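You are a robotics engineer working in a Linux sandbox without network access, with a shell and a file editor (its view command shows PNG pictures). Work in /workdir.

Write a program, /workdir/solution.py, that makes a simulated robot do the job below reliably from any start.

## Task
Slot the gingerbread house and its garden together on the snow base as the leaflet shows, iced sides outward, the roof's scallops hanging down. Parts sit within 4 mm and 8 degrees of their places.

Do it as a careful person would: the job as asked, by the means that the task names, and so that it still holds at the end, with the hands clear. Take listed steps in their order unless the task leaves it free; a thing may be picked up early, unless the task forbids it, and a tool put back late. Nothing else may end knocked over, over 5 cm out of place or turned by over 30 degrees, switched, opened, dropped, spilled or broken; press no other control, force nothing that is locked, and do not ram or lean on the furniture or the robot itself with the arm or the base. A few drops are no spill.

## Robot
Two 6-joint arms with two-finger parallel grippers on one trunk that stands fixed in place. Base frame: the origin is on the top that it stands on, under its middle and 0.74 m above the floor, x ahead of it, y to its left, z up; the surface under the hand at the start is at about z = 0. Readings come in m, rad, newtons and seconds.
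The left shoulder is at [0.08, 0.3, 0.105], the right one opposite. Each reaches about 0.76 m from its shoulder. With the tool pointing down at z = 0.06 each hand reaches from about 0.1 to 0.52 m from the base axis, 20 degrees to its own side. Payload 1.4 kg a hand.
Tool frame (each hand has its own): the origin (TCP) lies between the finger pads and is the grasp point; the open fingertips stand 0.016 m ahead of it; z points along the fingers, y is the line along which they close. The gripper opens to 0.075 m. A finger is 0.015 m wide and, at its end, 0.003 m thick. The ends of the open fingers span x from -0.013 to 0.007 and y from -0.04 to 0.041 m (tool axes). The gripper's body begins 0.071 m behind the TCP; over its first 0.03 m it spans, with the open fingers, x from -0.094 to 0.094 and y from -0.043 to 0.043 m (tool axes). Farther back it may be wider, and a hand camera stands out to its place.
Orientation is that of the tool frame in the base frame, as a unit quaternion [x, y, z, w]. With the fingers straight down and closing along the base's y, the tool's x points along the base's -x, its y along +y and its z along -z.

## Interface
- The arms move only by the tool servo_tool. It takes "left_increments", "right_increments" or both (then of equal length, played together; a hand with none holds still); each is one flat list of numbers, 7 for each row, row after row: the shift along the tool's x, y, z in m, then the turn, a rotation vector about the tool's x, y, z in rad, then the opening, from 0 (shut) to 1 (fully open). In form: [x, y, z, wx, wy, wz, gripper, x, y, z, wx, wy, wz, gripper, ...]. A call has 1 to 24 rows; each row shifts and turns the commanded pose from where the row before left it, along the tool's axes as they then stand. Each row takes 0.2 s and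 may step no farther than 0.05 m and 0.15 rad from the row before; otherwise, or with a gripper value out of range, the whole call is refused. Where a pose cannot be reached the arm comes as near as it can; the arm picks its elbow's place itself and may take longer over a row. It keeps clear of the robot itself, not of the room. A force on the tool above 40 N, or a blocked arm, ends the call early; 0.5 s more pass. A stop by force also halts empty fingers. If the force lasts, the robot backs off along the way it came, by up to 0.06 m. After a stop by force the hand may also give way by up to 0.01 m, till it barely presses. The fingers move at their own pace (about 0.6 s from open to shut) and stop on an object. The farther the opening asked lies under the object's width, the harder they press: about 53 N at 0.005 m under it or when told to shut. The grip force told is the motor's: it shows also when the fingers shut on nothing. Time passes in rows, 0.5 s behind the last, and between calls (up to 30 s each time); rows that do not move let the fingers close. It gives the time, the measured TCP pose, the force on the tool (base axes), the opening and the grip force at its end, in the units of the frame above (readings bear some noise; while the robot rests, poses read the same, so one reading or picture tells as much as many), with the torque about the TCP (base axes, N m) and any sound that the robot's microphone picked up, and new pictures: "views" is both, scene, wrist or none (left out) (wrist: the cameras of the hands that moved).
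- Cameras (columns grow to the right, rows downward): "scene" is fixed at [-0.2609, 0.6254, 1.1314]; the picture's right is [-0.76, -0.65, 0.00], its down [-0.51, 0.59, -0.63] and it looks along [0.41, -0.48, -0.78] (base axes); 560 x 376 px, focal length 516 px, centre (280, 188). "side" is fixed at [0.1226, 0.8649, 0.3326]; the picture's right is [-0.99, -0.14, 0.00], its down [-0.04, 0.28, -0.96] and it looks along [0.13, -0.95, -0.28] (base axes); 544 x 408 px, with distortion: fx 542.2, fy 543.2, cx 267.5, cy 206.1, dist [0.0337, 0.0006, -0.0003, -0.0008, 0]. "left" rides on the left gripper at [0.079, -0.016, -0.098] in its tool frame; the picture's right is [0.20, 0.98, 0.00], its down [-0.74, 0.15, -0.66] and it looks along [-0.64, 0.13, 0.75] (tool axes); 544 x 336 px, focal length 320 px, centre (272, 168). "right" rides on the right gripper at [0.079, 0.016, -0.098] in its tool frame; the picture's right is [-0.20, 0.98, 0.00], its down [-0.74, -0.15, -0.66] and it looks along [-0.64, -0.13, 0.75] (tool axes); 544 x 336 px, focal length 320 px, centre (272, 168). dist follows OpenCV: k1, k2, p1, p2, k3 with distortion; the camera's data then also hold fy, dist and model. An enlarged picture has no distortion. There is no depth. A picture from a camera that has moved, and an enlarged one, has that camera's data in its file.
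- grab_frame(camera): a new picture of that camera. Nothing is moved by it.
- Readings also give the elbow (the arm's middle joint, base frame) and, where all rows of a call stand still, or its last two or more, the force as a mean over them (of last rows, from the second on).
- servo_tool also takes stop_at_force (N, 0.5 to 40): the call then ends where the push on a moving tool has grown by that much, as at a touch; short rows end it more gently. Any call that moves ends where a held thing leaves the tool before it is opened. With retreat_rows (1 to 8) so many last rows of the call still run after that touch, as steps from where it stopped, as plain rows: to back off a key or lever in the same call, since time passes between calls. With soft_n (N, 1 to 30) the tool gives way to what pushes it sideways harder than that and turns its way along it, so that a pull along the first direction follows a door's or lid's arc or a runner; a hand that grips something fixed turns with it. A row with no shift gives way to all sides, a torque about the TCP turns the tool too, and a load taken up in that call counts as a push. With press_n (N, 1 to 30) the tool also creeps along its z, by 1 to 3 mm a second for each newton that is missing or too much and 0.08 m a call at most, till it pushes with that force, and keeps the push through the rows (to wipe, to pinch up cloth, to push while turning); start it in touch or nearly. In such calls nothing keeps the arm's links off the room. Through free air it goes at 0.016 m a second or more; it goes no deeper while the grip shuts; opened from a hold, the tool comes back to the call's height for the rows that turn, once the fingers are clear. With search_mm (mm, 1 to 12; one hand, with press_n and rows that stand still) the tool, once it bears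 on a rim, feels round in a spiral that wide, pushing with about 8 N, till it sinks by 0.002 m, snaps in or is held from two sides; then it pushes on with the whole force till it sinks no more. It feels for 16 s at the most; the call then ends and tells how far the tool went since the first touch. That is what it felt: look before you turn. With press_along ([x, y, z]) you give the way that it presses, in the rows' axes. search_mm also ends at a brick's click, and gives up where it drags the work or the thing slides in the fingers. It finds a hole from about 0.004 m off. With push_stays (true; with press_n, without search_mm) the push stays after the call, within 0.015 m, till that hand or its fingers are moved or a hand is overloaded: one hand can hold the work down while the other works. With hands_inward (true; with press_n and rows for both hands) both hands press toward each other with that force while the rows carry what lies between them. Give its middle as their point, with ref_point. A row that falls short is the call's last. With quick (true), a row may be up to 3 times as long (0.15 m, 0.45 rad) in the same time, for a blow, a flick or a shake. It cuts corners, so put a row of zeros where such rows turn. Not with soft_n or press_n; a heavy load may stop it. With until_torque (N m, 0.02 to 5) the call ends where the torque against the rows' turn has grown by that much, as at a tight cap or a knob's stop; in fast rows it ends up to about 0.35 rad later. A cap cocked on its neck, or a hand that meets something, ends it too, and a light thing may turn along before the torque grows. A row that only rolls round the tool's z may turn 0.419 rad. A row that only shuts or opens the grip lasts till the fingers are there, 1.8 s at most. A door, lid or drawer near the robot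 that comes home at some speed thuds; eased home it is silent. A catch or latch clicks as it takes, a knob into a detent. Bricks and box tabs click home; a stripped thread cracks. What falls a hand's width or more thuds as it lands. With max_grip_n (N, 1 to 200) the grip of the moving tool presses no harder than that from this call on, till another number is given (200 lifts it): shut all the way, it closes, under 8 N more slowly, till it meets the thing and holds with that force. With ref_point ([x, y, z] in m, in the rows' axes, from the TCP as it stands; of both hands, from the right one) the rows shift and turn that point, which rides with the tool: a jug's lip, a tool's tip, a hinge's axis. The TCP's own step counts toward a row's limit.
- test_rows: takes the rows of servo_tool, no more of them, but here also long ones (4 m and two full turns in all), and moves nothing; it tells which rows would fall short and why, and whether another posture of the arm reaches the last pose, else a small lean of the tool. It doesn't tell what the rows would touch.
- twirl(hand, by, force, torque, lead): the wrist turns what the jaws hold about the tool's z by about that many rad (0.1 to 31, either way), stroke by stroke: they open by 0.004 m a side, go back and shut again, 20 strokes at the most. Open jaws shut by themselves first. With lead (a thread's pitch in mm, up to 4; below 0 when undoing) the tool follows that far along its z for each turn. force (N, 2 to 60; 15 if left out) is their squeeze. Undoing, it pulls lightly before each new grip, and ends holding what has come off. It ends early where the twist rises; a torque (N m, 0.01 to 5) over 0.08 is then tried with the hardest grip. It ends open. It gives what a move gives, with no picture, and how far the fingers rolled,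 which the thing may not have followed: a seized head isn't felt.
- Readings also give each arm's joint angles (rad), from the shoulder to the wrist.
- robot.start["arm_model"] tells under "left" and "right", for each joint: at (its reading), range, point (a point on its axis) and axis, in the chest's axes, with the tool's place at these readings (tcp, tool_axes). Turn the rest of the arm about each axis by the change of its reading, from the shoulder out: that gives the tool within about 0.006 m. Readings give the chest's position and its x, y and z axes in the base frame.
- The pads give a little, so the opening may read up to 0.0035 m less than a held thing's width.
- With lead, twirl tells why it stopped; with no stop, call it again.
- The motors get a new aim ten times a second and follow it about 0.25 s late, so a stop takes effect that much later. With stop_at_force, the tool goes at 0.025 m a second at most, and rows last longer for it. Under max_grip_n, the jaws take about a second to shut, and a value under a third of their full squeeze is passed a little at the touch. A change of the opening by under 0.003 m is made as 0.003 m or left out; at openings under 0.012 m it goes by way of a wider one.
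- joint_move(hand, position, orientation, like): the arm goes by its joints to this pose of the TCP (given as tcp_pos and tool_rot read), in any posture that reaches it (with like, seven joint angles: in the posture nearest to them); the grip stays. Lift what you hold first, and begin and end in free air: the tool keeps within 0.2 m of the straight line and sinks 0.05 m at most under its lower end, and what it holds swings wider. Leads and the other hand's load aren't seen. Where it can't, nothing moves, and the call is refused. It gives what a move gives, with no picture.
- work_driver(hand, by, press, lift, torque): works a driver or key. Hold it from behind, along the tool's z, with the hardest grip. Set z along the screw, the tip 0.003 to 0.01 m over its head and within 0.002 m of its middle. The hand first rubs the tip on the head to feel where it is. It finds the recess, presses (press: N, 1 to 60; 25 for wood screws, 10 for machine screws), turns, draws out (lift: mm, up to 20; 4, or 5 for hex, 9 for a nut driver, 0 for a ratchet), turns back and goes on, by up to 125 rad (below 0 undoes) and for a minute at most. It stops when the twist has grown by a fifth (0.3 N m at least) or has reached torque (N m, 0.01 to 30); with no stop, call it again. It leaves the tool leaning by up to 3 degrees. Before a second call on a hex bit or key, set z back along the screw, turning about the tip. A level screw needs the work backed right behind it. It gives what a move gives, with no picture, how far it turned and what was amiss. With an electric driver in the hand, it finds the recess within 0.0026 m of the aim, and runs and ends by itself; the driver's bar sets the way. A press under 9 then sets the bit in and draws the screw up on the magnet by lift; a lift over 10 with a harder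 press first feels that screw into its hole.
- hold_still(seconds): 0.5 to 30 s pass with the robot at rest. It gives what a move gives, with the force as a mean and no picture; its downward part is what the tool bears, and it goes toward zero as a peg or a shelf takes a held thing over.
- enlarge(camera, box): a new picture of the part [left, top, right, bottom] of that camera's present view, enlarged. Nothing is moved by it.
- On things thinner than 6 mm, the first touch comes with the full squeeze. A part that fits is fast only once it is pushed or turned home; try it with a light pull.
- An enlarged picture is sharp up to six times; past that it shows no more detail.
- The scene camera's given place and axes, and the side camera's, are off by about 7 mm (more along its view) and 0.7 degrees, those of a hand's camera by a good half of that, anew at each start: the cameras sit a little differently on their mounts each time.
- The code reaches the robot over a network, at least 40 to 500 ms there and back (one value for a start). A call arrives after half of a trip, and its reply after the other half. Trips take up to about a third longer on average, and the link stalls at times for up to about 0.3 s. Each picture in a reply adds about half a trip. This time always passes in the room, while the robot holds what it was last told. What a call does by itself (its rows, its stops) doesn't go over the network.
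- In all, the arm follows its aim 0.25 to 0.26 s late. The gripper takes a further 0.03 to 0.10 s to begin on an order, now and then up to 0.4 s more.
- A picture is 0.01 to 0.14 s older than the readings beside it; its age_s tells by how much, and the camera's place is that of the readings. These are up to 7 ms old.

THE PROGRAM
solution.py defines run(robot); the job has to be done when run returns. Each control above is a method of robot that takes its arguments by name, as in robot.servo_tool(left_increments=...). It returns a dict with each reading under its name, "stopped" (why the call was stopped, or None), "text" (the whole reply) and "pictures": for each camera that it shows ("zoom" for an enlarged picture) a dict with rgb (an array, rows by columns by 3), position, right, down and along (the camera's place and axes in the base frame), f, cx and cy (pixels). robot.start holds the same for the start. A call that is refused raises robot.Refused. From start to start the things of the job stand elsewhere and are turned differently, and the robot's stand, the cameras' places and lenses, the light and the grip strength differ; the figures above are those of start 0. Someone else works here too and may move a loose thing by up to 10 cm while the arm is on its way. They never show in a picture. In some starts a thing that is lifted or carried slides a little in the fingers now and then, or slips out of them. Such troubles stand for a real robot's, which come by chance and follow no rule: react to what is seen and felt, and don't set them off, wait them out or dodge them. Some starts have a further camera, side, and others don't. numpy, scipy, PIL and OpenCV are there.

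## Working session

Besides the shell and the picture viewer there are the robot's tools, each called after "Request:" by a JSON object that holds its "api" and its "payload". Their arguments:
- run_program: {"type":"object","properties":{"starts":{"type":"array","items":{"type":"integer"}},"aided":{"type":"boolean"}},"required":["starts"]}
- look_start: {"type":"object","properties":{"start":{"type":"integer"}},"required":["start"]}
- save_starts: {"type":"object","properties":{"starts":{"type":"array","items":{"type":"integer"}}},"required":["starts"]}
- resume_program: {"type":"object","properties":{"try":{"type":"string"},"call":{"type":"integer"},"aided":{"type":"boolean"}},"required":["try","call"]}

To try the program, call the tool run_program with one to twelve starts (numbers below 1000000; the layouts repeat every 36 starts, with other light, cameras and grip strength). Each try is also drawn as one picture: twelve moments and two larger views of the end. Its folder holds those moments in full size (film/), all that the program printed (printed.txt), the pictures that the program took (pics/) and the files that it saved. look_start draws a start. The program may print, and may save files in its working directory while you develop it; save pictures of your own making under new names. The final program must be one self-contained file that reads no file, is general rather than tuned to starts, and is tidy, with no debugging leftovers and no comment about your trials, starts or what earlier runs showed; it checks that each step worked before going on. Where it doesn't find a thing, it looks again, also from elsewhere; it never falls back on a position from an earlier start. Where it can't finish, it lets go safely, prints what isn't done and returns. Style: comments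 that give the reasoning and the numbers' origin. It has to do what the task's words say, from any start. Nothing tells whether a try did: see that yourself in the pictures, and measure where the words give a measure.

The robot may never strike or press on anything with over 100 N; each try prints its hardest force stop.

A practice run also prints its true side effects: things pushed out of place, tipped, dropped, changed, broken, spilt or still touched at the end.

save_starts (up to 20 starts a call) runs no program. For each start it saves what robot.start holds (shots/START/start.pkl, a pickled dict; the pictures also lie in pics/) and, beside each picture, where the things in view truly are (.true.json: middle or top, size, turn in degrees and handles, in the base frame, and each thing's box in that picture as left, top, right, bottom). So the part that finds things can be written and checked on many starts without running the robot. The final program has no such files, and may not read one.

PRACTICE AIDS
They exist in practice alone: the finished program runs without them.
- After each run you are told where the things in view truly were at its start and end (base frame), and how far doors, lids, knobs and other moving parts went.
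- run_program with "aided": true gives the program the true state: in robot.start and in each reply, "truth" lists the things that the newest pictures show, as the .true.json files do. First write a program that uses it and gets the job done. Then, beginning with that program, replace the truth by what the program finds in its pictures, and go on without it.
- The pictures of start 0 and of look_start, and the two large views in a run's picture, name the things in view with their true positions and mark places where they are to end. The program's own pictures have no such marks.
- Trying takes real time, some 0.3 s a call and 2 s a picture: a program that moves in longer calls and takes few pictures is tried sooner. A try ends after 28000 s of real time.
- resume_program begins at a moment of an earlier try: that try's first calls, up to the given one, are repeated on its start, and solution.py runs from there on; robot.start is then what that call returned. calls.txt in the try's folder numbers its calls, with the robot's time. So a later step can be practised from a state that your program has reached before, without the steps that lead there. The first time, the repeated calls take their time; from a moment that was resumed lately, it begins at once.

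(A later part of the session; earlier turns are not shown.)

```bash
cd /workdir; cat dev/model.py dev/arm.py
```

```text
from vision import *
#--
# ---------------------------------------------------------------------------------------------------------------
# The kit. Sizes are in mm, measured in enlarged pictures. The kit's frame has z = 0 on the table, x toward the
# leaflet and y to the left. A flat part's frame has its origin in the middle of its foot, z up, the icing toward -x.
# ---------------------------------------------------------------------------------------------------------------
FRONT = np.array([[0, 0, -1.0], [-1, 0, 0], [0, 1, 0]])  # (right, up, out of the iced side) in a part's frame
HOUSE_X, HOUSE_Y, SNOW_Z, SLOT_Z, MAT_Z, RACK_Z = 395, 25, 27, 17, 9, 12
SLOPE, LUG, SHOULDER = 114.8, 62.1, 106.3  # a gable's slope is |u| + v = SLOPE, from the lug up to the shoulder


def at(x, y, z, yaw=0.0):
    return shift(np.array([x, y, z]) / 1000) @ turn(2, np.radians(yaw))


def plate(outline, *piping, colour='icing'):
    shape = Shape().prism([outline], -3.5, 3.5, 'ginger', FRONT, bevel=0.45)
    for points in piping:
        shape.line(np.array(points, float), 3.9, 2.0, colour, FRONT)
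    return shape.done()


def gable(*piping):
    half = [(40.7, 0), (40.7, 32), (49.3, 32), (49.3, 0), (65, 0), (65, 45.3), (73.6, 54), (68.6, 59), (LUG, SLOPE - LUG),
            (SLOPE - SHOULDER, SHOULDER), (5, SHOULDER), (5, 115.5), (2.5, 118)]
    wave = np.array([(9, 101), (14, 93.5), (20, 90), (25, 82.5), (30.5, 79.5), (35.5, 72), (41, 69), (46.5, 60.5), (52, 57.5)])
    return plate(mirrored(half), wave, wave * (-1, 1), *piping)


def ridge_strip():
    shape = Shape().prism([rect(-75, 75, -18, 18)] + [rect(x - 4.5, x + 4.5, -5.8, 5.8) for x in (-52, 52)], 0, 8, 'ginger')
    for x in (-31, 31):
        shape.prism([circle(x, 0, 12.3, 16), circle(x, 0, 9.7, 16)], 8, 14, 'icing')
    return shape.prism([rect(-13.5, 13.5, -13.5, 13.5), rect(-10.7, 10.7, -10.7, 10.7)], 8, 14, 'icing').done()


def snow_base():
    slots = [(x, HOUSE_Y + side * y, a, b) for side in (-1, 1)
             for x, y, a, b in ((HOUSE_X, 45, 70.8, 4.25), (288, 72, 4.25, 10.8), (238, 60, 4.25, 30.8), (302, 26, 5.75, 5.75))]
    holes = [circle(x, y, a) if a == b else rect(x - a, x + a, y - b, y + b) for x, y, a, b in slots]
    shape = Shape().prism([rect(220, 480, -85, 135)] + holes, MAT_Z, SNOW_Z, 'snow', inside='hollow')
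    for x, y, a, b in slots:
        shape.face(np.c_[rect(x - a, x + a, y - b, y + b), np.full(4, SLOT_Z)], 'hollow')
        rim = rect(x - a - 2.0, x + a + 2.0, y - b - 2.0, y + b + 2.0)
        shape.line(np.vstack([rim, rim[:1]]), SNOW_Z + 0.1, 1.5, 'rim')
    for k in range(5):
        shape.patch(circle(236 + 21 * k, HOUSE_Y - 4 * (-1) ** k, 8, 16), SNOW_Z + 0.25, 'dot')
    return shape.done()


# Racks: middle, half length, half length of the slot.
RACKS = ([(x, 250, 84, 76.7) for x in (240, 310, 390, 465)] + [(x, -200, 84, 76.7) for x in (400, 475)]
         + [(320, y, 38, 11.8) for y in (-155, -240)] + [(240, y, 38, 31.7) for y in (-155, -245)])


def board():
    shape = Shape().box(210, 500, -395, 445, 0, 8, 'wood').box(214, 496, -391, 441, 8, MAT_Z, 'mat')
    for x, y, length, slot in RACKS:
        hole = rect(x - 4.3, x + 4.3, y - slot, y + slot)
        shape.prism([rect(x - 12, x + 12, y - length, y + length), hole], MAT_Z, 21, 'wood')
        shape.face(np.c_[hole, np.full(4, RACK_Z)], 'wood')
    shape.prism([rect(367, 473, -359, -331)] + [circle(x, -345, 5.75) for x in (385, 455)], MAT_Z, 27, 'wood')
    for x in (260, 340):
        shape.box(x - 5, x + 5, 367, 417, MAT_Z, 19, 'wood')
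    return shape.done()


SHAPES = dict(
    wall=plate(mirrored([(70, 0), (70, 70), (58.3, 70), (56.3, 68), (56.3, 40), (47.7, 40), (47.7, 68), (45.7, 70)]),
               *[[(u + d, 26), (u + d, 50)] for u in (-22, 22) for d in (-11, 0, 11)],
               *[[(u - 11, v), (u + 11, v)] for u in (-22, 22) for v in (26, 38, 50)]),
    door=gable(np.vstack([[(16, 2)], circle(0, 36.4, 16, 9, 0, np.pi), [(-16, 2)]])),
    window=gable(circle(0, 50.5, 16, 17, 0, 2 * np.pi), [(-16, 50.5), (16, 50.5)], [(0, 34.5), (0, 66.5)]),
    roof=plate(rect(-75, 75, 0, 66), *[circle(u, 63.2 - 13.5 * row, 9.2, 5, np.pi, 2 * np.pi) for row in range(4)
                                       for u in np.arange(-54 - 9 * (row % 2), 64, 18)]),
    tree=plate(mirrored([(10, 0), (10, 17), (27, 17), (12, 37), (21, 37), (7, 55), (13.5, 55), (0, 76)]),
               [(0, 69), (-7, 58), (7, 49), (-14, 40), (12, 30), (-19, 20)], colour='green'),
    man=plate(mirrored([(10, 0), (10, 12), (16, 13), (18, 19), (11, 31), (11, 37), (22, 36), (25, 41), (22, 46), (5.5, 49),
                        *circle(0, 59, 10, 6, -0.9, np.pi / 2).round(2)]), [(-19, 36), (-19, 44)], [(19, 36), (19, 44)]),
    fence=plate(mirrored([(30, 0), (30, 30), (24, 36), (18, 30), (12, 36), (6, 30), (0, 36)]),
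                *[[(u, 14), (u, 32)] for u in range(-24, 25, 12)]),
    ridge=ridge_strip(),
    stick=Shape().lathe([(5, 0), (5, 56), (3, 60)], 'icing').done(),
    gumdrop=Shape().lathe([(9, 0), (9, 12), (7, 18), (3.5, 21)], 'red').done(),
    chimney=Shape().box(-10, 10, -10, 10, 0, 33, 'cocoa').box(-10, 10, -10, 10, 33, 36, 'icing').done(),
    base=snow_base(), board=board())

RACKED = [('wall', at(240, 250, RACK_Z)), ('wall', at(310, 250, RACK_Z)), ('roof', at(390, 250, RACK_Z)),
          ('roof', at(465, 250, RACK_Z)), ('door', at(400, -200, RACK_Z)), ('window', at(475, -200, RACK_Z)),
          ('tree', at(320, -155, RACK_Z)), ('man', at(320, -240, RACK_Z)), ('fence', at(240, -155, RACK_Z)),
          ('fence', at(240, -245, RACK_Z)), ('ridge', at(300, 392, 19)), ('stick', at(385, -345, RACK_Z)),
          ('stick', at(455, -345, RACK_Z))]


def camera_mount(hand):
    """The hand camera's pose in the tool's frame, from the robot's data sheet."""
    s = SIDE[hand]
    axes = np.array([(0.2 * s, 0.98, 0), (-0.74, 0.15 * s, -0.66), (-0.64, 0.13 * s, 0.75)]).T
    return pose(Rot.from_matrix(axes).as_matrix(), (0.079, -0.016 * s, -0.098))


# A finger is a wedge, fitted to its outline in the hand camera. Rows: z, x from, x to, y from, y to (tool's frame).
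FINGER = np.array([(-54, -78, 6.5, 3.2, 25.3), (-45, -61.4, 6.5, 2.9, 21.1), (-30, -45, 6.6, 1.8, 14.5), (-16, -32.1, 6.8, 0.8, 8.2),
                   (-4, -21, 6.6, 0, 5.6), (6, -11.9, 6.8, -0.3, 3.7), (14, -4, 6.6, -0.3, 2.3), (16, -3.5, 5.3, 0.3, 1.9)])


def finger(side):
    rings = [np.array([(x1, y0, z), (x1, y1, z), (x0, min(y0 + 3, y1), z), (x0, y0, z)])[::side] * (1, side, 1)
             for z, x0, x1, y0, y1 in FINGER]
    return Shape().loft(rings, 'finger', -1).box(-97, 7, *sorted((side * 3.2, side * 26)), -70, -54, 'unknown', False).done()


FINGERS = {side: finger(side) for side in (1, -1)}

# What the arms must keep off: table, back wall, right wall, its foam panel, the cabinet, and the room that the leaflet
# may take (it leans back by 23 degrees or more and stands up to 50 mm to either side).
ROOM = (Shape().box(-200, 900, -700, 900, -100, 0, 'table').box(725, 900, -700, 900, 0, 900, 'table')
        .box(-200, 900, -700, -545, 0, 900, 'table').box(290, 900, 580, 900, 0, 205, 'table')
        .prism([[(515, 0), (760, 0), (760, 290), (638, 290)]], -310, 240, 'paper', np.array([[1, 0, 0], [0, 0, -1], [0, 1, 0]])).done())
# The camera pole, in the robot's frame.
POLE = (Shape().box(-45, 45, -45, 45, 0, 70, 'unknown')
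        .prism([[(-25, 0), (25, 0), (-42, 500), (-92, 500)]], -25, 25, 'unknown', np.array([[1, 0, 0], [0, 0, -1], [0, 1, 0]])).done())
from model import *
#--
# ---------------------------------------------------------------------------------------------------------------
# The robot's body, as balls (x, y, z, radius in mm) that were sized from its outline in pictures.
# ---------------------------------------------------------------------------------------------------------------
LINK_BALLS = np.array([(0, 0, 0, -60, 55), (0, 10, 0, 0, 55)] + [(1, 0, 0, z, 45) for z in (50, 105, 160, 215)]
                      + [(2, 0, 0, 0, 58), (2, 45, 0, 50, 52)] + [(2, x, 0, 60, 42) for x in (100, 150, 200)]
                      + [(3, 0, 0, 0, 48), (3, 35, 0, -30, 45), (3, 68, 0, -74, 44), (4, 0, 0, 0, 44)])


def gripper_balls(hand, opening):
    """The gripper in the tool's frame. The fingers are points on their skin, no farther apart than a part is thick."""
    balls = [(x, y, -83, 25) for x in (-78, -45, -12) for y in (-23, 0, 23)] + [(-44, 0, -135, 36), (-82, 0, -106, 19)]
    balls += [(89, -18 * SIDE[hand], -107, 25)] + [(x, -0.2 * x * SIDE[hand], x / 5 - 130, 14) for x in (0, 20, 40, 60)]
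    for z in (16, 11, 5, -2, -10, -19, -29, -40, -52, -64):
        x0, x1, y0, y1 = (np.interp(z, FINGER[:, 0], FINGER[:, k]) for k in range(1, 5))
        for x in np.linspace(x0, x1, int((x1 - x0) / 13) + 2):
            for y in (y0, np.interp(x, (x0, x1), (0.6 * y1, y1))):
                balls += [(x, side * (y + opening * 500), z, 0) for side in (1, -1)]
    return np.array(balls, float) / 1000


def gripper_shape(opening, margin=0.0):
    """What the gripper hides in a picture."""
    shape = Shape().box(-97, 10, -50, 50, -100, -64, 'unknown').box(-75, -13, -31, 31, -165, -100, 'unknown')
    for side, finger_shape in FINGERS.items():
        for quad in finger_shape.quads:
            shape.face(quad * 1000 + (0, side * opening * 500, 0), 'unknown')
    return shape.done()


LINK_SHAPES = {1: Shape().box(-35, 35, -38, 38, -40, 290, 'unknown').done(),
               2: Shape().box(-40, 250, -35, 35, 0, 95, 'unknown').done(),
               3: Shape().box(-38, 90, -38, 38, -105, 38, 'unknown').done(),
               6: Shape().box(82, 108, -30, 30, -130, -104, 'unknown').box(-15, 85, -18, 18, -135, -115, 'unknown').done()}


class Stopped(Exception):
    """A move or a step did not go as planned."""


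class Arm:
    """Moves one arm by its joints and knows where its tool truly is.

    The readings miss the true pose by several degrees. Offsets of the joints, their flex under the arm's weight, their
    play, and offsets of the base and the tool explain that to about 0.4 mm; every picture refines these numbers."""

    # A joint comes to rest this far (rad) short of its command, give or take 0.003.
    FRICTION = np.array([7.5, 20, 14, 13, 11, 11]) / 1000
    PLAY = 0.003
    # Rows: joint offset (rad), flex (rad per N m), play (rad), base and tool (m, rad).
    GUESS = np.array([[0] * 6, [0, 0.7, 0, 6, 15, 0], [-3, -0.6, -0.4, -0.6, -1, -0.7], [0] * 6, [0] * 6]) / 1000
    DOUBT = np.array([[20, 25, 25, 50, 50, 35], [0, 1, 1, 5, 12, 0], [1, 0.5, 0.5, 0.5, 0.8, 0.8],
                      [12, 12, 5, 15, 15, 15], [1, 1, 1, 6, 6, 6]]) / 1000
    SCATTER = np.diag([0.0004] * 3 + [0.0016] * 3) ** 2
    # Link, mass (kg) and its place: rough figures, since flex is learnt per N m of them.
    MASSES = ((1, 1.3, (0, 0, 0.132)), (2, 1.0, (0.12, 0, 0.05)), (3, 0.85, (0, 0, -0.06)), (5, 0.75, (-0.005, 0, -0.07)))

    def __init__(self, robot, hand):
        self.robot, self.hand, self.stand = robot, hand, np.eye(4)
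        self.errors, self.covariance = self.GUESS.copy(), np.diag(self.DOUBT.ravel() ** 2)
        self.eye, self.lens = camera_mount(hand), robot.start['pictures'][hand]
        self.heading, self.play = np.zeros(6), np.zeros(6)
        self.grip, self.held, self.q, self.partner = 1.0, None, None, None
        self.read(robot.start)
        self.command, self.order, self.run_up = self.measured, self.q, np.full(6, 0.014)
        self.body = Thing(hand, gripper_shape(self.opening), self.tool(), rough=True)

    def read(self, reply):
        """The joint angles are told in steps of 0.1 degrees; the places of tool and elbow (0.1 mm) refine them."""
        hand = self.hand
        q = np.delete(reply[hand + '_joint angles'], 2)
        self.measured = pose(Rot.from_quat(reply[hand + '_tool_rot']).as_matrix(), reply[hand + '_tcp_pos'])
        frames = links(hand, q)
        axes, origins = joint_axes(hand, frames), frames[:, :3, 3]
        J = np.vstack([np.cross(axes, origins[6] - origins[:6]).T * 8, axes.T,
                       np.cross(axes, origins[2] - origins[:6]).T * (8, 8, 0, 0, 0, 0), np.eye(6)])
        miss = np.r_[(self.measured[:3, 3] - origins[6]) * 8, twist(self.measured @ inv(frames[6]))[3:],
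                     (reply[hand + '_elbow'] - origins[2]) * 8, np.zeros(6)]
        q = q + np.linalg.lstsq(J, miss, rcond=None)[0]
        if self.q is not None:
            self.play = np.clip(self.play + (q - self.q) / self.PLAY, -1, 1)
        self.q, self.opening, self.force = q, reply[hand + '_opening'], np.array(reply[hand + '_wrist_force'])
        self.squeeze = reply[hand + '_finger_force']

    def weight_torques(self, q):
        frames = links(self.hand, q)
        axes, torques = joint_axes(self.hand, frames), np.zeros(6)
        for link, mass, place in self.MASSES:
            lever = move(frames[link], place) - frames[:link + 1, :3, 3]
            torques[:link + 1] += 9.81 * mass * (axes[:link + 1, 1] * lever[:, 0] - axes[:link + 1, 0] * lever[:, 1])
        return torques

    def frames(self, q):
        """The true frames of joints and tool in the kit's frame, good enough for planning."""
        offset, flex, play, base, tool = self.errors
        frames = self.stand @ screw(base) @ links(self.hand, q + offset + flex * self.weight_torques(self.q))
        frames[..., 6, :, :] = frames[..., 6, :, :] @ screw(tool)
        return frames

    def tool(self, errors=None):
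        """The tool's true pose now."""
        offset, flex, play, base, tool = self.errors if errors is None else errors
        true = self.q + offset + flex * self.weight_torques(self.q) + play * self.play
        return self.stand @ screw(base) @ links(self.hand, true)[6] @ screw(tool)

    def joints(self, T):
        """The readings at which the tool is truly at T, leaving the play aside."""
        offset, flex, play, base, tool = self.errors
        q = inverse_kinematics(self.hand, inv(self.stand @ screw(base)) @ T @ inv(screw(tool))) - offset
        return q - flex * self.weight_torques(q if q.ndim == 1 and np.isfinite(q).all() else self.q)

    def doubt(self):
        """The covariance of the tool's pose, and how that pose depends on the errors."""
        back = inv(self.tool())
        H = np.array([twist(back @ self.tool(self.errors + step.reshape(5, 6))) for step in np.eye(30) * 1e-5]).T / 1e-5
        return H @ self.covariance @ H.T + self.SCATTER, H

    def learn(self, T, covariance):
        """Takes in the tool's pose as a fit found it, which began from tool() and doubt()."""
        before, H = self.doubt()
        gain = self.covariance @ H.T @ np.linalg.inv(before)
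        self.errors = self.errors + (gain @ twist(inv(self.tool()) @ T)).reshape(5, 6)
        self.covariance = self.covariance - gain @ (before - covariance) @ gain.T

    def balls(self, q, opening):
        """Middles and radii of the balls that make up the arm at these joint angles."""
        frames, gripper = self.frames(q), gripper_balls(self.hand, opening)
        frame = frames[..., LINK_BALLS[:, 0], :, :]
        arm = (frame[..., :3, :3] @ LINK_BALLS[:, 1:4, None])[..., 0] / 1000 + frame[..., :3, 3]
        return np.concatenate([arm, move(frames[..., 6, :, :], gripper[:, :3])], -2), np.r_[LINK_BALLS[:, 4] / 1000, gripper[:, 3]]

    def send(self, commands, **options):
        """Plays commanded joint angles, one a row. The robot rounds increments to 4 places, so that is done here too."""
        rows = []
        for q in commands:
            target = links(self.hand, np.clip(q, LOW + 0.01, HIGH - 0.01))[6]
            step = twist(inv(self.command) @ target)
            for T in between(self.command, target, int(max(np.linalg.norm(step[:3]) / 0.048, np.linalg.norm(step[3:]) / 0.145)) + 1):
                row = twist(inv(self.command) @ T).round(4)
                self.command = self.command @ screw(row)
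                rows.append([*row, self.grip])
        self.order = np.array(commands[-1])
        return self.play_rows(rows, **options)

    def play_rows(self, rows, **options):
        for k in range(0, len(rows), 24):
            reply = self.robot.servo_tool(**{self.hand + '_increments': np.ravel(rows[k:k + 24]).tolist()}, **options)
            self.read(reply)
            self.partner.read(reply)
            if reply['stopped'] or 'out of reach' in reply['text']:
                self.command, self.order = self.measured, self.q
                raise Stopped(reply['stopped'] or 'out of reach')
        return reply

    def follow(self, path, **options):
        """Leads the joints along a path, each command ahead of its joint by the friction."""
        commands, last = [], self.q
        for q in path:
            self.heading = np.where(np.abs(q - last) > 0.0003, np.sign(q - last), self.heading)
            self.play = np.clip(self.play + (q - last) / self.PLAY, -1, 1)
            commands.append(q + self.FRICTION * self.heading)
            last = q
        self.q = last
        return self.send(commands, **options)

    def slide(self, T, step=0.004, **options):
        """Moves the tool on a straight line, by about `step` a row."""
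        way = twist(inv(self.tool()) @ T)
        count = int(max(np.linalg.norm(way[:3]), 0.15 * np.linalg.norm(way[3:])) / step) + 1
        return self.trace(between(self.tool(), T, count), **options)

    def trace(self, poses, **options):
        path = np.array([self.joints(T) for T in poses])
        if slack(path).min() < 0:
            raise Stopped('out of reach')
        way = np.diff(np.vstack([self.q + self.errors[2] * self.play, path]), axis=0)
        play, steps = self.play, []
        for q, step in zip(path, way):
            play = np.where(np.abs(step) > 0.0015, np.sign(step), play)
            steps.append(q - self.errors[2] * play)
        return self.follow(steps, **options)

    def settle(self, T, point, within=0.001, tries=6):
        """Nudges the joints till `point` (in the tool's frame) and the tool's axes are where T puts them.
        A joint that is right is left slack; one that sticks gets a little more each time."""
        extra = np.zeros(6)
        for k in range(tries + 1):
            miss = twist(inv(self.tool() @ shift(point)) @ T @ shift(point))
            error = self.joints(T) - self.q - self.errors[2] * self.play
            if k == tries or (np.linalg.norm(miss[:3]) < within and np.linalg.norm(miss[3:]) < 8 * within):
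                return miss
            way = np.sign(error) * (np.abs(error) > 0.0012)
            before = self.q
            self.send([self.q + (error - self.errors[2] * (way - self.play) + way * (self.FRICTION - 0.001 + extra)) * np.abs(way)])
            extra = np.where((way * (self.q - before) < 0.6 * np.abs(error)) & (way != 0), extra + 0.002, 0)

    def wrist_plan(self, T, points):
        """For `points` (in the tool's frame) to come where T puts them: the turns of the shoulder and the three wrist
        joints, how far each of those moves the points sideways, and the sideways miss if only the shoulder turns."""
        frames, now = self.frames(self.q), move(self.tool(), points)
        J = np.cross(joint_axes(self.hand, frames)[:, None], now - frames[:6, None, :3, 3])[[1, 3, 4, 5]]
        miss = move(T, points) - now
        A, b = (np.concatenate([x[..., :2].reshape(*x.shape[:-2], -1), 5 * x[..., 2].mean(-1)[..., None]], -1) for x in (J, miss))
        turns = np.linalg.solve(A @ A.T + 1e-4 * np.eye(4), A @ b)
        left = (miss - J[0] * miss[:, 2].mean() / J[0, :, 2].mean())[:, :2]
        return turns, np.abs(turns) * np.linalg.norm(J[..., :2], axis=2).max(1), np.linalg.norm(left, axis=1).max()

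    def align(self, T, points, within, tries=10):
        """Aims the points at their places below. A joint can't take a small step, as it jumps once it breaks free.
        So the wrist joints that are off are drawn back and run up to their mark anew, while all others keep still."""
        for _ in range(tries):
            turns, effects, miss = self.wrist_plan(T, points)
            if miss < within:
                return
            joints = 3 + np.nonzero(effects[1:] >= min(0.6 * within, effects[1:].max()))[0]
            marks = (self.q + self.errors[2] * (self.play - 1))[joints] + turns[joints - 2]
            rows = np.tile(self.order, (5, 1))
            rows[:, joints] = marks + np.outer((0, 0, 1, 1, 0), self.run_up[joints]) - np.outer((1, 1, 0, 0, 0), 0.032)
            self.send(rows)
            self.play[joints] = 1
            self.run_up[joints] = np.clip(self.run_up[joints] + 0.4 * (marks - self.q[joints]), 0.005, 0.03)

    def dip(self, depth, point):
        """Lowers a point of the tool (raises it, for a depth below 0) by the shoulder alone, which leaves the aim as it is."""
        frames = self.frames(self.q)
        lever = -np.cross(joint_axes(self.hand, frames)[1], move(frames[6], point) - frames[1, :3, 3])[2]
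        rows = np.tile(self.order, (6, 1))
        rows[:, 1] = self.q[1] + (0.021 if depth > 0 else -0.027) + depth / lever * np.linspace(-0.25, 1, 6)
        self.send(rows)

    def relax(self, **options):
        return self.send([self.q], **options)

    def open_to(self, width, **options):
        self.grip = min(1.0, width / 0.075)
        return self.send([self.q] * 3, **options)

    def pinch(self, width):
        """Closes on a part with about 6 N and returns the force; the full squeeze would break gingerbread.
        The fingers act as a spring of 5 N a mm. They go by whole mm from where they are (by 2 mm at the narrow end), and
        squeeze fully if they stall short of what is asked. So a second row eases the order, too little to move them."""
        start, wanted = self.opening * 1000, width * 1000 - 1.15
        if wanted < 12:
            aim = 2 * start + 2 * round(wanted / 2 - start)
            asked = (aim + 0.5, min(aim + 1.35, wanted + 1.45))
        else:
            aim = start + round(wanted - start)
            asked = (aim, aim + 1.3)
        self.grip = asked[1] / 75
        # A row that stands still would wait for the fingers.
        self.play_rows([[0, 0, step, 0, 0, 0, mm / 75] for step, mm in zip((0.0002, -0.0002), asked)])
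        return self.squeeze
```

```bash
cd /workdir; cat dev/plan.py dev/cell.py
```

```text
from arm import *
from scipy.sparse.csgraph import dijkstra
from scipy.spatial.distance import cdist
#--
# ---------------------------------------------------------------------------------------------------------------
# Planning: clearances, routes and grasps.
# ---------------------------------------------------------------------------------------------------------------
LEVERS = np.array([0.42, 0.42, 0.38, 0.28, 0.22, 0.13])  # about how far (m) the hand's outermost bits go per rad
SKINS = {kind: SHAPES[kind].skin() for kind in SHAPES if kind not in ('base', 'board')}


class Balls:
    """An arm that stands still, as an obstacle for the other."""

    def __init__(self, middles, radii):
        self.middles, self.radii = middles, radii
        self.corners = np.vstack([middles - radii[:, None], middles + radii[:, None]])

    def distance(self, points, within):
        result = np.full(len(points), np.inf)
        large = self.radii > 0.02
        for group in (large, ~large):
            middles, radii = self.middles[group], self.radii[group]
            rows = (np.maximum(middles.min(0) - points, points - middles.max(0)).max(1) < within + radii.max()).nonzero()[0]
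            for chunk in np.array_split(rows, len(rows) // 20000 + 1):
                result[chunk] = np.minimum(result[chunk], (cdist(points[chunk], middles) - radii).min(1, initial=np.inf))
        return result


def gaps(points, radii, things, most=0.02):
    """The least gap, up to `most`, between the things and each set of balls (the last two axes of `points`)."""
    flat, radii = points.reshape(-1, 3), np.broadcast_to(radii, points.shape[:-1]).ravel()
    within, gap = radii + most, np.full(len(flat), float(most))
    lows, highs = (flat - within[:, None]).T.copy(), (flat + within[:, None]).T.copy()
    for thing in things:
        box = move(thing.T, thing.shape.corners)
        near = ((lows < box.max(0)[:, None]) & (highs > box.min(0)[:, None])).all(0).nonzero()[0]
        if len(near):
            gap[near] = np.minimum(gap[near], thing.shape.distance(move(inv(thing.T), flat[near]), within[near]) - radii[near])
    return gap.reshape(points.shape[:-1]).min(-1)


def clearance(arm, q, opening, things, load=None, most=0.02):
    """The least gap for each row of joint angles. `load`: points in the tool's frame that ride along."""
    if not len(q):
        return np.zeros(0)
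    points, radii = arm.balls(q, opening)
    if load is not None:
        points, radii = np.concatenate([points, move(arm.frames(q)[:, 6], load)], 1), np.r_[radii, np.zeros(len(load))]
    # The first five balls are the arm's own foot and upper arm, which the hand may swing into.
    hand = np.r_[len(LINK_BALLS):len(LINK_BALLS) + 16, len(LINK_BALLS) + 16:len(radii):5]
    own = np.linalg.norm(points[:, hand, None] - points[:, None, :5], axis=3) - radii[hand, None] - radii[:5]
    return np.minimum(gaps(points[:, 2:], radii[2:], things, most), own.min((1, 2)))


def span(a, b):
    return np.linalg.norm((b - a) * LEVERS, axis=-1)


def route(arm, goal, things, load, margin=0.012):
    """Corners of a short free way in joint space, or None. Edges of a random map are tested only when they are wanted."""
    def gap(q):
        return clearance(arm, q, arm.opening, things, load)
    random = np.random.default_rng(0)
    ends = np.array([arm.q, goal])
    end_gaps = gap(ends)
    for count in (0, 150, 600):
        nodes = ends[0] + random.uniform(-0.1, 1.1, (count, 1)) * (ends[1] - ends[0])
        nodes = nodes + random.standard_normal((count, 6)) * random.uniform(0.02, 0.16, (count, 1)) / np.maximum(LEVERS, 0.25)
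        nodes = nodes[slack(nodes) > 0.06]
        nodes = np.vstack([ends, nodes[gap(nodes) > margin]])
        cost = span(nodes[:, None], nodes) + 0.03
        free = np.zeros(cost.shape, bool)
        for _ in range(150):
            length, previous = dijkstra(cost, indices=0, return_predecessors=True)
            if np.isinf(length[1]):
                break
            way = [1]
            while way[0]:
                way.insert(0, previous[way[0]])
            for i, j in zip(way, way[1:]):
                if not free[i, j]:
                    q = np.linspace(nodes[i], nodes[j], int(cost[i, j] / 0.009))
                    # An end may be tighter than the margin; the way has to widen from there.
                    wanted = np.minimum(margin, (end_gaps - 0.001 + 0.1 * span(q[:, None], ends)).min(1))
                    if (gap(q) < wanted).any():
                        cost[i, j] = cost[j, i] = np.inf
                        break
                    free[i, j] = free[j, i] = True
            else:
                return nodes[way]
    return None


class Grasps:
    """All ways to hold a kind of part. `poses[k, c]` is the tool in the part's frame for grasp c, turned by the part's
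    k-th symmetry. `cost` favours a grip over the part's middle, where a push from below doesn't swivel it."""

    def __init__(self, kind):
        shape = SHAPES[kind]
        self.symmetries = turn(2, np.arange(0, 2 * np.pi - 0.01, 2 * np.pi / dict(stick=24, gumdrop=24, chimney=4, ridge=2).get(kind, 1)))
        across_x, across_z = turn(2, np.pi / 2), turn(0, np.pi / 2)
        # A pinch: its middle (mm), a turn that brings y to its direction, its width, how far (mm) ahead of the TCP, a cost.
        if kind == 'stick':
            pinches = [((0, 0, z), np.eye(4), 10, ahead, abs(z - 42) / 60) for z in (26, 34, 42, 50) for ahead in (6, 12)]
        elif kind == 'gumdrop':
            pinches = [((0, 0, z), np.eye(4), 18, ahead, 0.0) for z in (9, 12) for ahead in (9, 13)]
        elif kind == 'chimney':
            pinches = [((0, 0, z), np.eye(4), 20, ahead, 0.0) for z in (14, 20, 26) for ahead in (7, 12)]
        elif kind == 'ridge':
            pinches = [((x, 0, 4), np.eye(4), 36, ahead, abs(x) / 40 + (ahead > 9) / 3) for x in range(-60, 61, 10) for ahead in (8, 13)]
            pinches += [((x, y, 4), across_z, 8, 11, 2 + abs(x) / 40) for x in (-67, 67) for y in (-10, 0, 10)]
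        else:
            grid = np.stack(np.meshgrid(np.arange(-66, 67, 6), np.arange(6, 118, 6)), -1).reshape(-1, 2)
            inside = -outside(shape.solids[0][0] * 1000, grid)
            pinches = [((0, -u, v), across_x, 7, 7, abs(u) / 30 + max(0, 9 - deep) / 4)
                       for (u, v), deep in zip(grid, inside) if deep > 4.9]
        rolls = (turn(1, np.radians(np.arange(0, 360, 15)))[:, None] @ turn(2, np.array([0, np.pi]))).reshape(-1, 4, 4)
        poses = np.concatenate([shift(np.array(p) / 1000) @ axis @ rolls @ shift(0, 0, -ahead / 1000) for p, axis, _, ahead, _ in pinches])
        width, ahead, cost = (np.repeat([pinch[k] for pinch in pinches], len(rolls)) for k in (2, 3, 4))
        # How far the part reaches back between the fingers: the hand has to back off that much to come free.
        back = -move(inv(poses), SKINS[kind])
        depth = np.where((back[..., 0] > -0.012) & (back[..., 0] < 0.03 + np.maximum(back[..., 2], 0)), back[..., 2], -1).max(1)
        keep = depth < 0.05
        self.poses, self.width, self.depth = self.symmetries[:, None] @ poses[keep], width[keep] / 1000, depth[keep]
        self.cost = cost[keep] + np.maximum(self.depth - 0.015, 0) * 25
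        self.opening = np.minimum(self.width + 0.014, 0.075)


def grasp_costs(arm, grasps, T, rise, things, chosen=None):
    """What it costs this arm to take or leave a part at T with each grasp (inf: it can't). The part is to go straight
    up by `rise`, and the open hand straight back."""
    tools = T @ grasps.poses
    ways = np.stack([tools, tools @ shift(np.outer(grasps.depth + 0.026, (0, 0, -1))), shift(0, 0, rise) @ tools], -3)
    q = arm.joints(ways)
    room = slack(q).min(-1)
    cost = np.where(room > 0.05, 8 * np.maximum(0.2 - room, 0) + 0.4 * (1 + tools[..., 2, 2]), np.inf)
    if chosen is not None:
        cost[:, ~chosen] = np.inf
    for opening in np.unique(grasps.opening):
        for step in (q[..., 0, :], q[..., 1, :], (q[..., 0, :] + q[..., 1, :]) / 2, q[..., 2, :]):
            rows = np.isfinite(cost) & (grasps.opening == opening)
            gap = clearance(arm, step[rows], opening, things, most=0.008)
            cost[rows] += np.where(gap > 0.001, (0.008 - gap) ** 2 * 30000, np.inf)
    return cost
from plan import *
#--
# ---------------------------------------------------------------------------------------------------------------
# The work cell: where everything is, how that is seen, and how the arms get about.
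# ---------------------------------------------------------------------------------------------------------------
FIXED_CAMERA_DOUBT = [0.006, 0.006, 0.012, 0.01, 0.01, 0.01]  # the data sheet's 7 mm and 0.7 degrees
HAND_CAMERA_DOUBT = [0.003, 0.003, 0.007, 0.005, 0.005, 0.005]


class Cell:
    def __init__(self, robot):
        self.robot = robot
        self.arms = {hand: Arm(robot, hand) for hand in SIDE}
        self.arms['left'].partner, self.arms['right'].partner = self.arms['right'], self.arms['left']
        self.kit = [Thing(kind, SHAPES[kind]) for kind in ('base', 'board')]
        self.parts = [Thing(kind, SHAPES[kind], T) for kind, T in RACKED]
        self.stand = Thing('stand', POLE, rough=True)
        self.cameras = {}

    def scenery(self):
        """All that a camera may see, with the arms and what they hold where they are now."""
        things = self.kit + self.parts + [self.stand]
        for arm in self.arms.values():
            arm.body.T, arm.body.shape = arm.tool(), gripper_shape(arm.opening)
            frames = arm.frames(arm.q)
            things += [arm.body] + [Thing('link', shape, frames[k], rough=True) for k, shape in LINK_SHAPES.items()]
            if arm.held:
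                arm.held.T = arm.body.T @ arm.seat
        return things

    def obstacles(self, arm, *spared):
        self.scenery()
        other = arm.partner
        return (self.kit + [part for part in self.parts if part is not arm.held and part not in spared]
                + [self.stand, Thing('room', ROOM), Thing('arm', Balls(*other.balls(other.q, other.opening)))])

    def locate(self, pictures):
        """Finds the robot's place in the kit's frame with the fixed cameras: the model's colours are tried at a grid
        of places and turns, and the best of them are refined by their edges."""
        pictures = {name: pictures[name] for name in ('scene', 'side') if name in pictures}
        x, y, yaw = (a.ravel() for a in np.meshgrid(*[np.arange(-0.2, 0.201, 0.0125)] * 2, np.radians(np.arange(-20, 21, 4))))
        middle = np.array([0.35, 0.025, 0])
        places = shift(middle + np.c_[x, y, 0 * x]) @ turn(2, yaw) @ shift(-middle)
        view = View(pictures['scene'], Thing('camera', None, camera_pose(pictures['scene'])))
        caster = Caster(view, self.kit + self.parts)
        pixels = np.stack(np.meshgrid(*(np.arange(-20.0, n + 20, 3) for n in view.size)), -1).reshape(-1, 2)
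        faces, depth = caster.cast(pixels)
        chosen = np.random.default_rng(0).permutation(np.nonzero(faces >= 0)[0])[:600]
        points = view.T[:3, 3] + view.rays(pixels[chosen]) * depth[chosen, None]
        model = Probes.emphasise(caster.colours[faces[chosen]])
        model -= model.mean(0)
        scores = []
        for chunk in np.array_split(places, 12):
            seen = Probes.emphasise(view.sample(view.project(move(chunk, points))[0], 2.0))
            seen -= seen.mean(1, keepdims=True)
            scores.append((seen * model).sum((1, 2)) / np.sqrt((seen ** 2).sum((1, 2)) + 1))
        scores, results = np.concatenate(scores), []
        for _ in range(4):
            best = scores.argmax()
            scores[np.hypot(x - x[best], y - y[best]) < 0.03] = -np.inf
            self.stand_at(inv(places[best]))
            cameras = {name: Thing(name, None, self.stand.T @ camera_pose(picture)) for name, picture in pictures.items()}
            ties = [Tie(self.stand, None, self.stand.T, [0.012, 0.012, 0.0005, 0.0005, 0.0005, 0.035], self.stand.T @ shift(middle))]
            ties += [Tie(cameras[name], self.stand, camera_pose(picture), FIXED_CAMERA_DOUBT) for name, picture in pictures.items()]
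            things = self.scenery()
            fit = Fit([(View(picture, cameras[name]), things) for name, picture in pictures.items()],
                      [self.stand, *cameras.values()], ties).run()
            results.append((fit.support()[1], self.stand.T, cameras))
            if results[-1][0] > 0.5:
                break
        support, T, self.cameras = max(results, key=lambda result: result[0])
        self.stand_at(T)
        return support

    def stand_at(self, T):
        self.stand.T = T
        for arm in self.arms.values():
            arm.stand = T

    def picture(self, hand, points=None):
        """A hand camera's picture, enlarged (four times at most) to hold just these points."""
        arm = self.arms[hand]
        whole = View(arm.lens, arm.body, arm.eye)
        if points is not None:
            px = whole.project(points)[0]
            size = whole.size * np.clip(((np.ptp(px, axis=0) + 24) / whole.size).max(), 0.25, 1)
            corner = np.clip((px.min(0) + px.max(0) - size) / 2, 0, whole.size - size)
            if size[0] < 0.85 * whole.size[0]:
                box = [int(v) for v in (*corner, *(corner + size))]
                return View(self.robot.enlarge(camera=hand, box=box)['pictures']['zoom'], arm.body, arm.eye)
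        return View(self.robot.grab_frame(camera=hand)['pictures'][hand], arm.body, arm.eye)

    def fit(self, views, ties=(), slip=0.002, touching=None):
        """Fits the tools, what they hold and the things in `ties` to the views. A held part may have slid by `slip`
        between the pads. An arm that is `touching` something bends, so nothing is learnt about it then."""
        things, ties = self.scenery(), list(ties)
        arms = [arm for arm in self.arms.values() if arm.held or any(view.mount is arm.body for view in views)]
        for arm in arms:
            ties.append(Tie(arm.body, None, arm.body.T, arm.doubt()[0] + (arm is touching) * 16 * arm.SCATTER))
            if arm.held:
                ties.append(Tie(arm.held, arm.body, arm.seat, [slip, 0.0003, slip, 0.004, 20 * slip, 0.004], inv(arm.seat)))
        fit = Fit([(view, things) for view in views], [tie.thing for tie in ties], ties).run()
        for arm in arms:
            if arm.held and fit.support(arm.held)[1] > 0.4:
                arm.seat = inv(arm.body.T) @ arm.held.T
            if arm is not touching and any(view.mount is arm.body and fit.support(view=view)[1] > 0.45 for view in views):
                arm.learn(arm.body.T, fit.spread(arm.body))
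        return fit

    def find_eye(self, arm, pictures):
        """Finds how the hand camera sits on its mount from the outline of the open fingers."""
        camera = Thing('camera', None, camera_mount(arm.hand))
        fingers = [Thing('finger', shape, shift(0, side * arm.opening / 2, 0)) for side, shape in FINGERS.items()]
        fit = Fit([(View(picture, camera), fingers) for picture in pictures], [camera], [Tie(camera, None, camera.T, HAND_CAMERA_DOUBT)])
        arm.eye = fit.run().free[0].T
        return fit

    def travel(self, arm, goal, margin=0.012):
        """Takes the arm to these joint angles on a free way. It slows at corners, which it would cut otherwise."""
        load = move(arm.seat, SKINS[arm.held.name]) if arm.held else None
        way = route(arm, goal, self.obstacles(arm), load, margin)
        if way is None:
            raise Stopped('no free way')
        path = []
        for a, b in zip(way, way[1:]):
            share = np.linspace(0, np.pi, int(span(a, b) / 0.02) + 4)[1:]
            path.append(a + np.outer((1 - np.cos(share)) / 2, b - a))
        arm.follow(np.vstack(path))

    def vantages(self, arm, points, facings, blockers=(), distance=(0.2, 0.42), things=None):
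        """Joint angles from which the hand camera sees the points, the best first. `facings`: good sides to see them from.
        `blockers`: sets of balls where the other arm is going to be."""
        random, count = np.random.default_rng(0), 6000
        target = points.mean(0)
        facings = facings / np.linalg.norm(facings, axis=1)[:, None]
        toward = random.standard_normal((count, 3)) * 0.6 + random.choice(facings, count)
        toward /= np.linalg.norm(toward, axis=1)[:, None]
        far = random.uniform(*distance, count)
        right = np.cross(toward, random.standard_normal((count, 3)))
        right /= np.linalg.norm(right, axis=1)[:, None]
        cameras = shift(target + toward * far[:, None])
        cameras[:, :3, :3] = np.stack([right, np.cross(right, toward), -toward], -1)
        # The fingers fill the picture's lower half, so the target goes into the upper one.
        q = arm.joints(cameras @ turn(0, -0.24) @ inv(arm.eye))
        cost = 3 * (1 - (toward @ facings.T).max(1)) + 3 * far + 0.7 * span(q, arm.q)
        order = np.argsort(np.where((slack(q) > 0.12) & (toward[:, 2] > 0.1), cost, np.inf))[:(slack(q) > 0.12).sum()][:400]
        things = (self.obstacles(arm) if things is None else things) + [Thing('arm', balls) for balls in blockers]
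        order = order[clearance(arm, q[order], arm.opening, things, most=0.03) > 0.025]
        # Rays end a little short of the points, which lie on things.
        rays = cameras[order, None, :3, 3] - points
        length = np.linalg.norm(rays, axis=2, keepdims=True)
        steps = np.r_[0.012:0.1:0.004, 0.1:0.3:0.012][:, None]
        along = points[:, None] + (rays / length)[:, :, None] * np.minimum(steps, length[..., None] - 0.02)
        hidden = (gaps(along, np.zeros(1), things, most=0.003) < 0.002).mean(1) if len(order) else 0
        return q[order[np.argsort(cost[order] + 4 * hidden)]]

    def watch(self, arm, *args, **options):
        for q in self.vantages(arm, *args, **options)[:4]:
            try:
                return self.travel(arm, q, 0.02)
            except Stopped as reason:
                if str(reason) != 'no free way':
                    raise
        raise Stopped('no view')

    def wake(self):
        """Lifts the hands clear, then looks about from several sides to learn the hand cameras and the arms."""
        if self.locate(self.robot.start['pictures']) < 0.4:
            raise Stopped('the kit is not in sight')
        for hand, arm in self.arms.items():
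            pictures = [self.robot.start['pictures'][hand]]
            raised = inverse_kinematics(hand, shift(0, 0, 0.028) @ arm.measured)
            # The wrist can't point straight down much higher than this, so the hand tips outward as it rises on.
            tipped = inverse_kinematics(hand, shift(-0.02, 0, 0.1) @ about(arm.measured[:3, 3], turn(1, -0.45)) @ arm.measured)
            for q in (raised, tipped):
                arm.follow(np.linspace(arm.q, q, 8)[1:])
                pictures.append(self.robot.grab_frame(camera=hand)['pictures'][hand])
            self.find_eye(arm, pictures)
            self.fit([View(pictures[-1], arm.body, arm.eye)])
```

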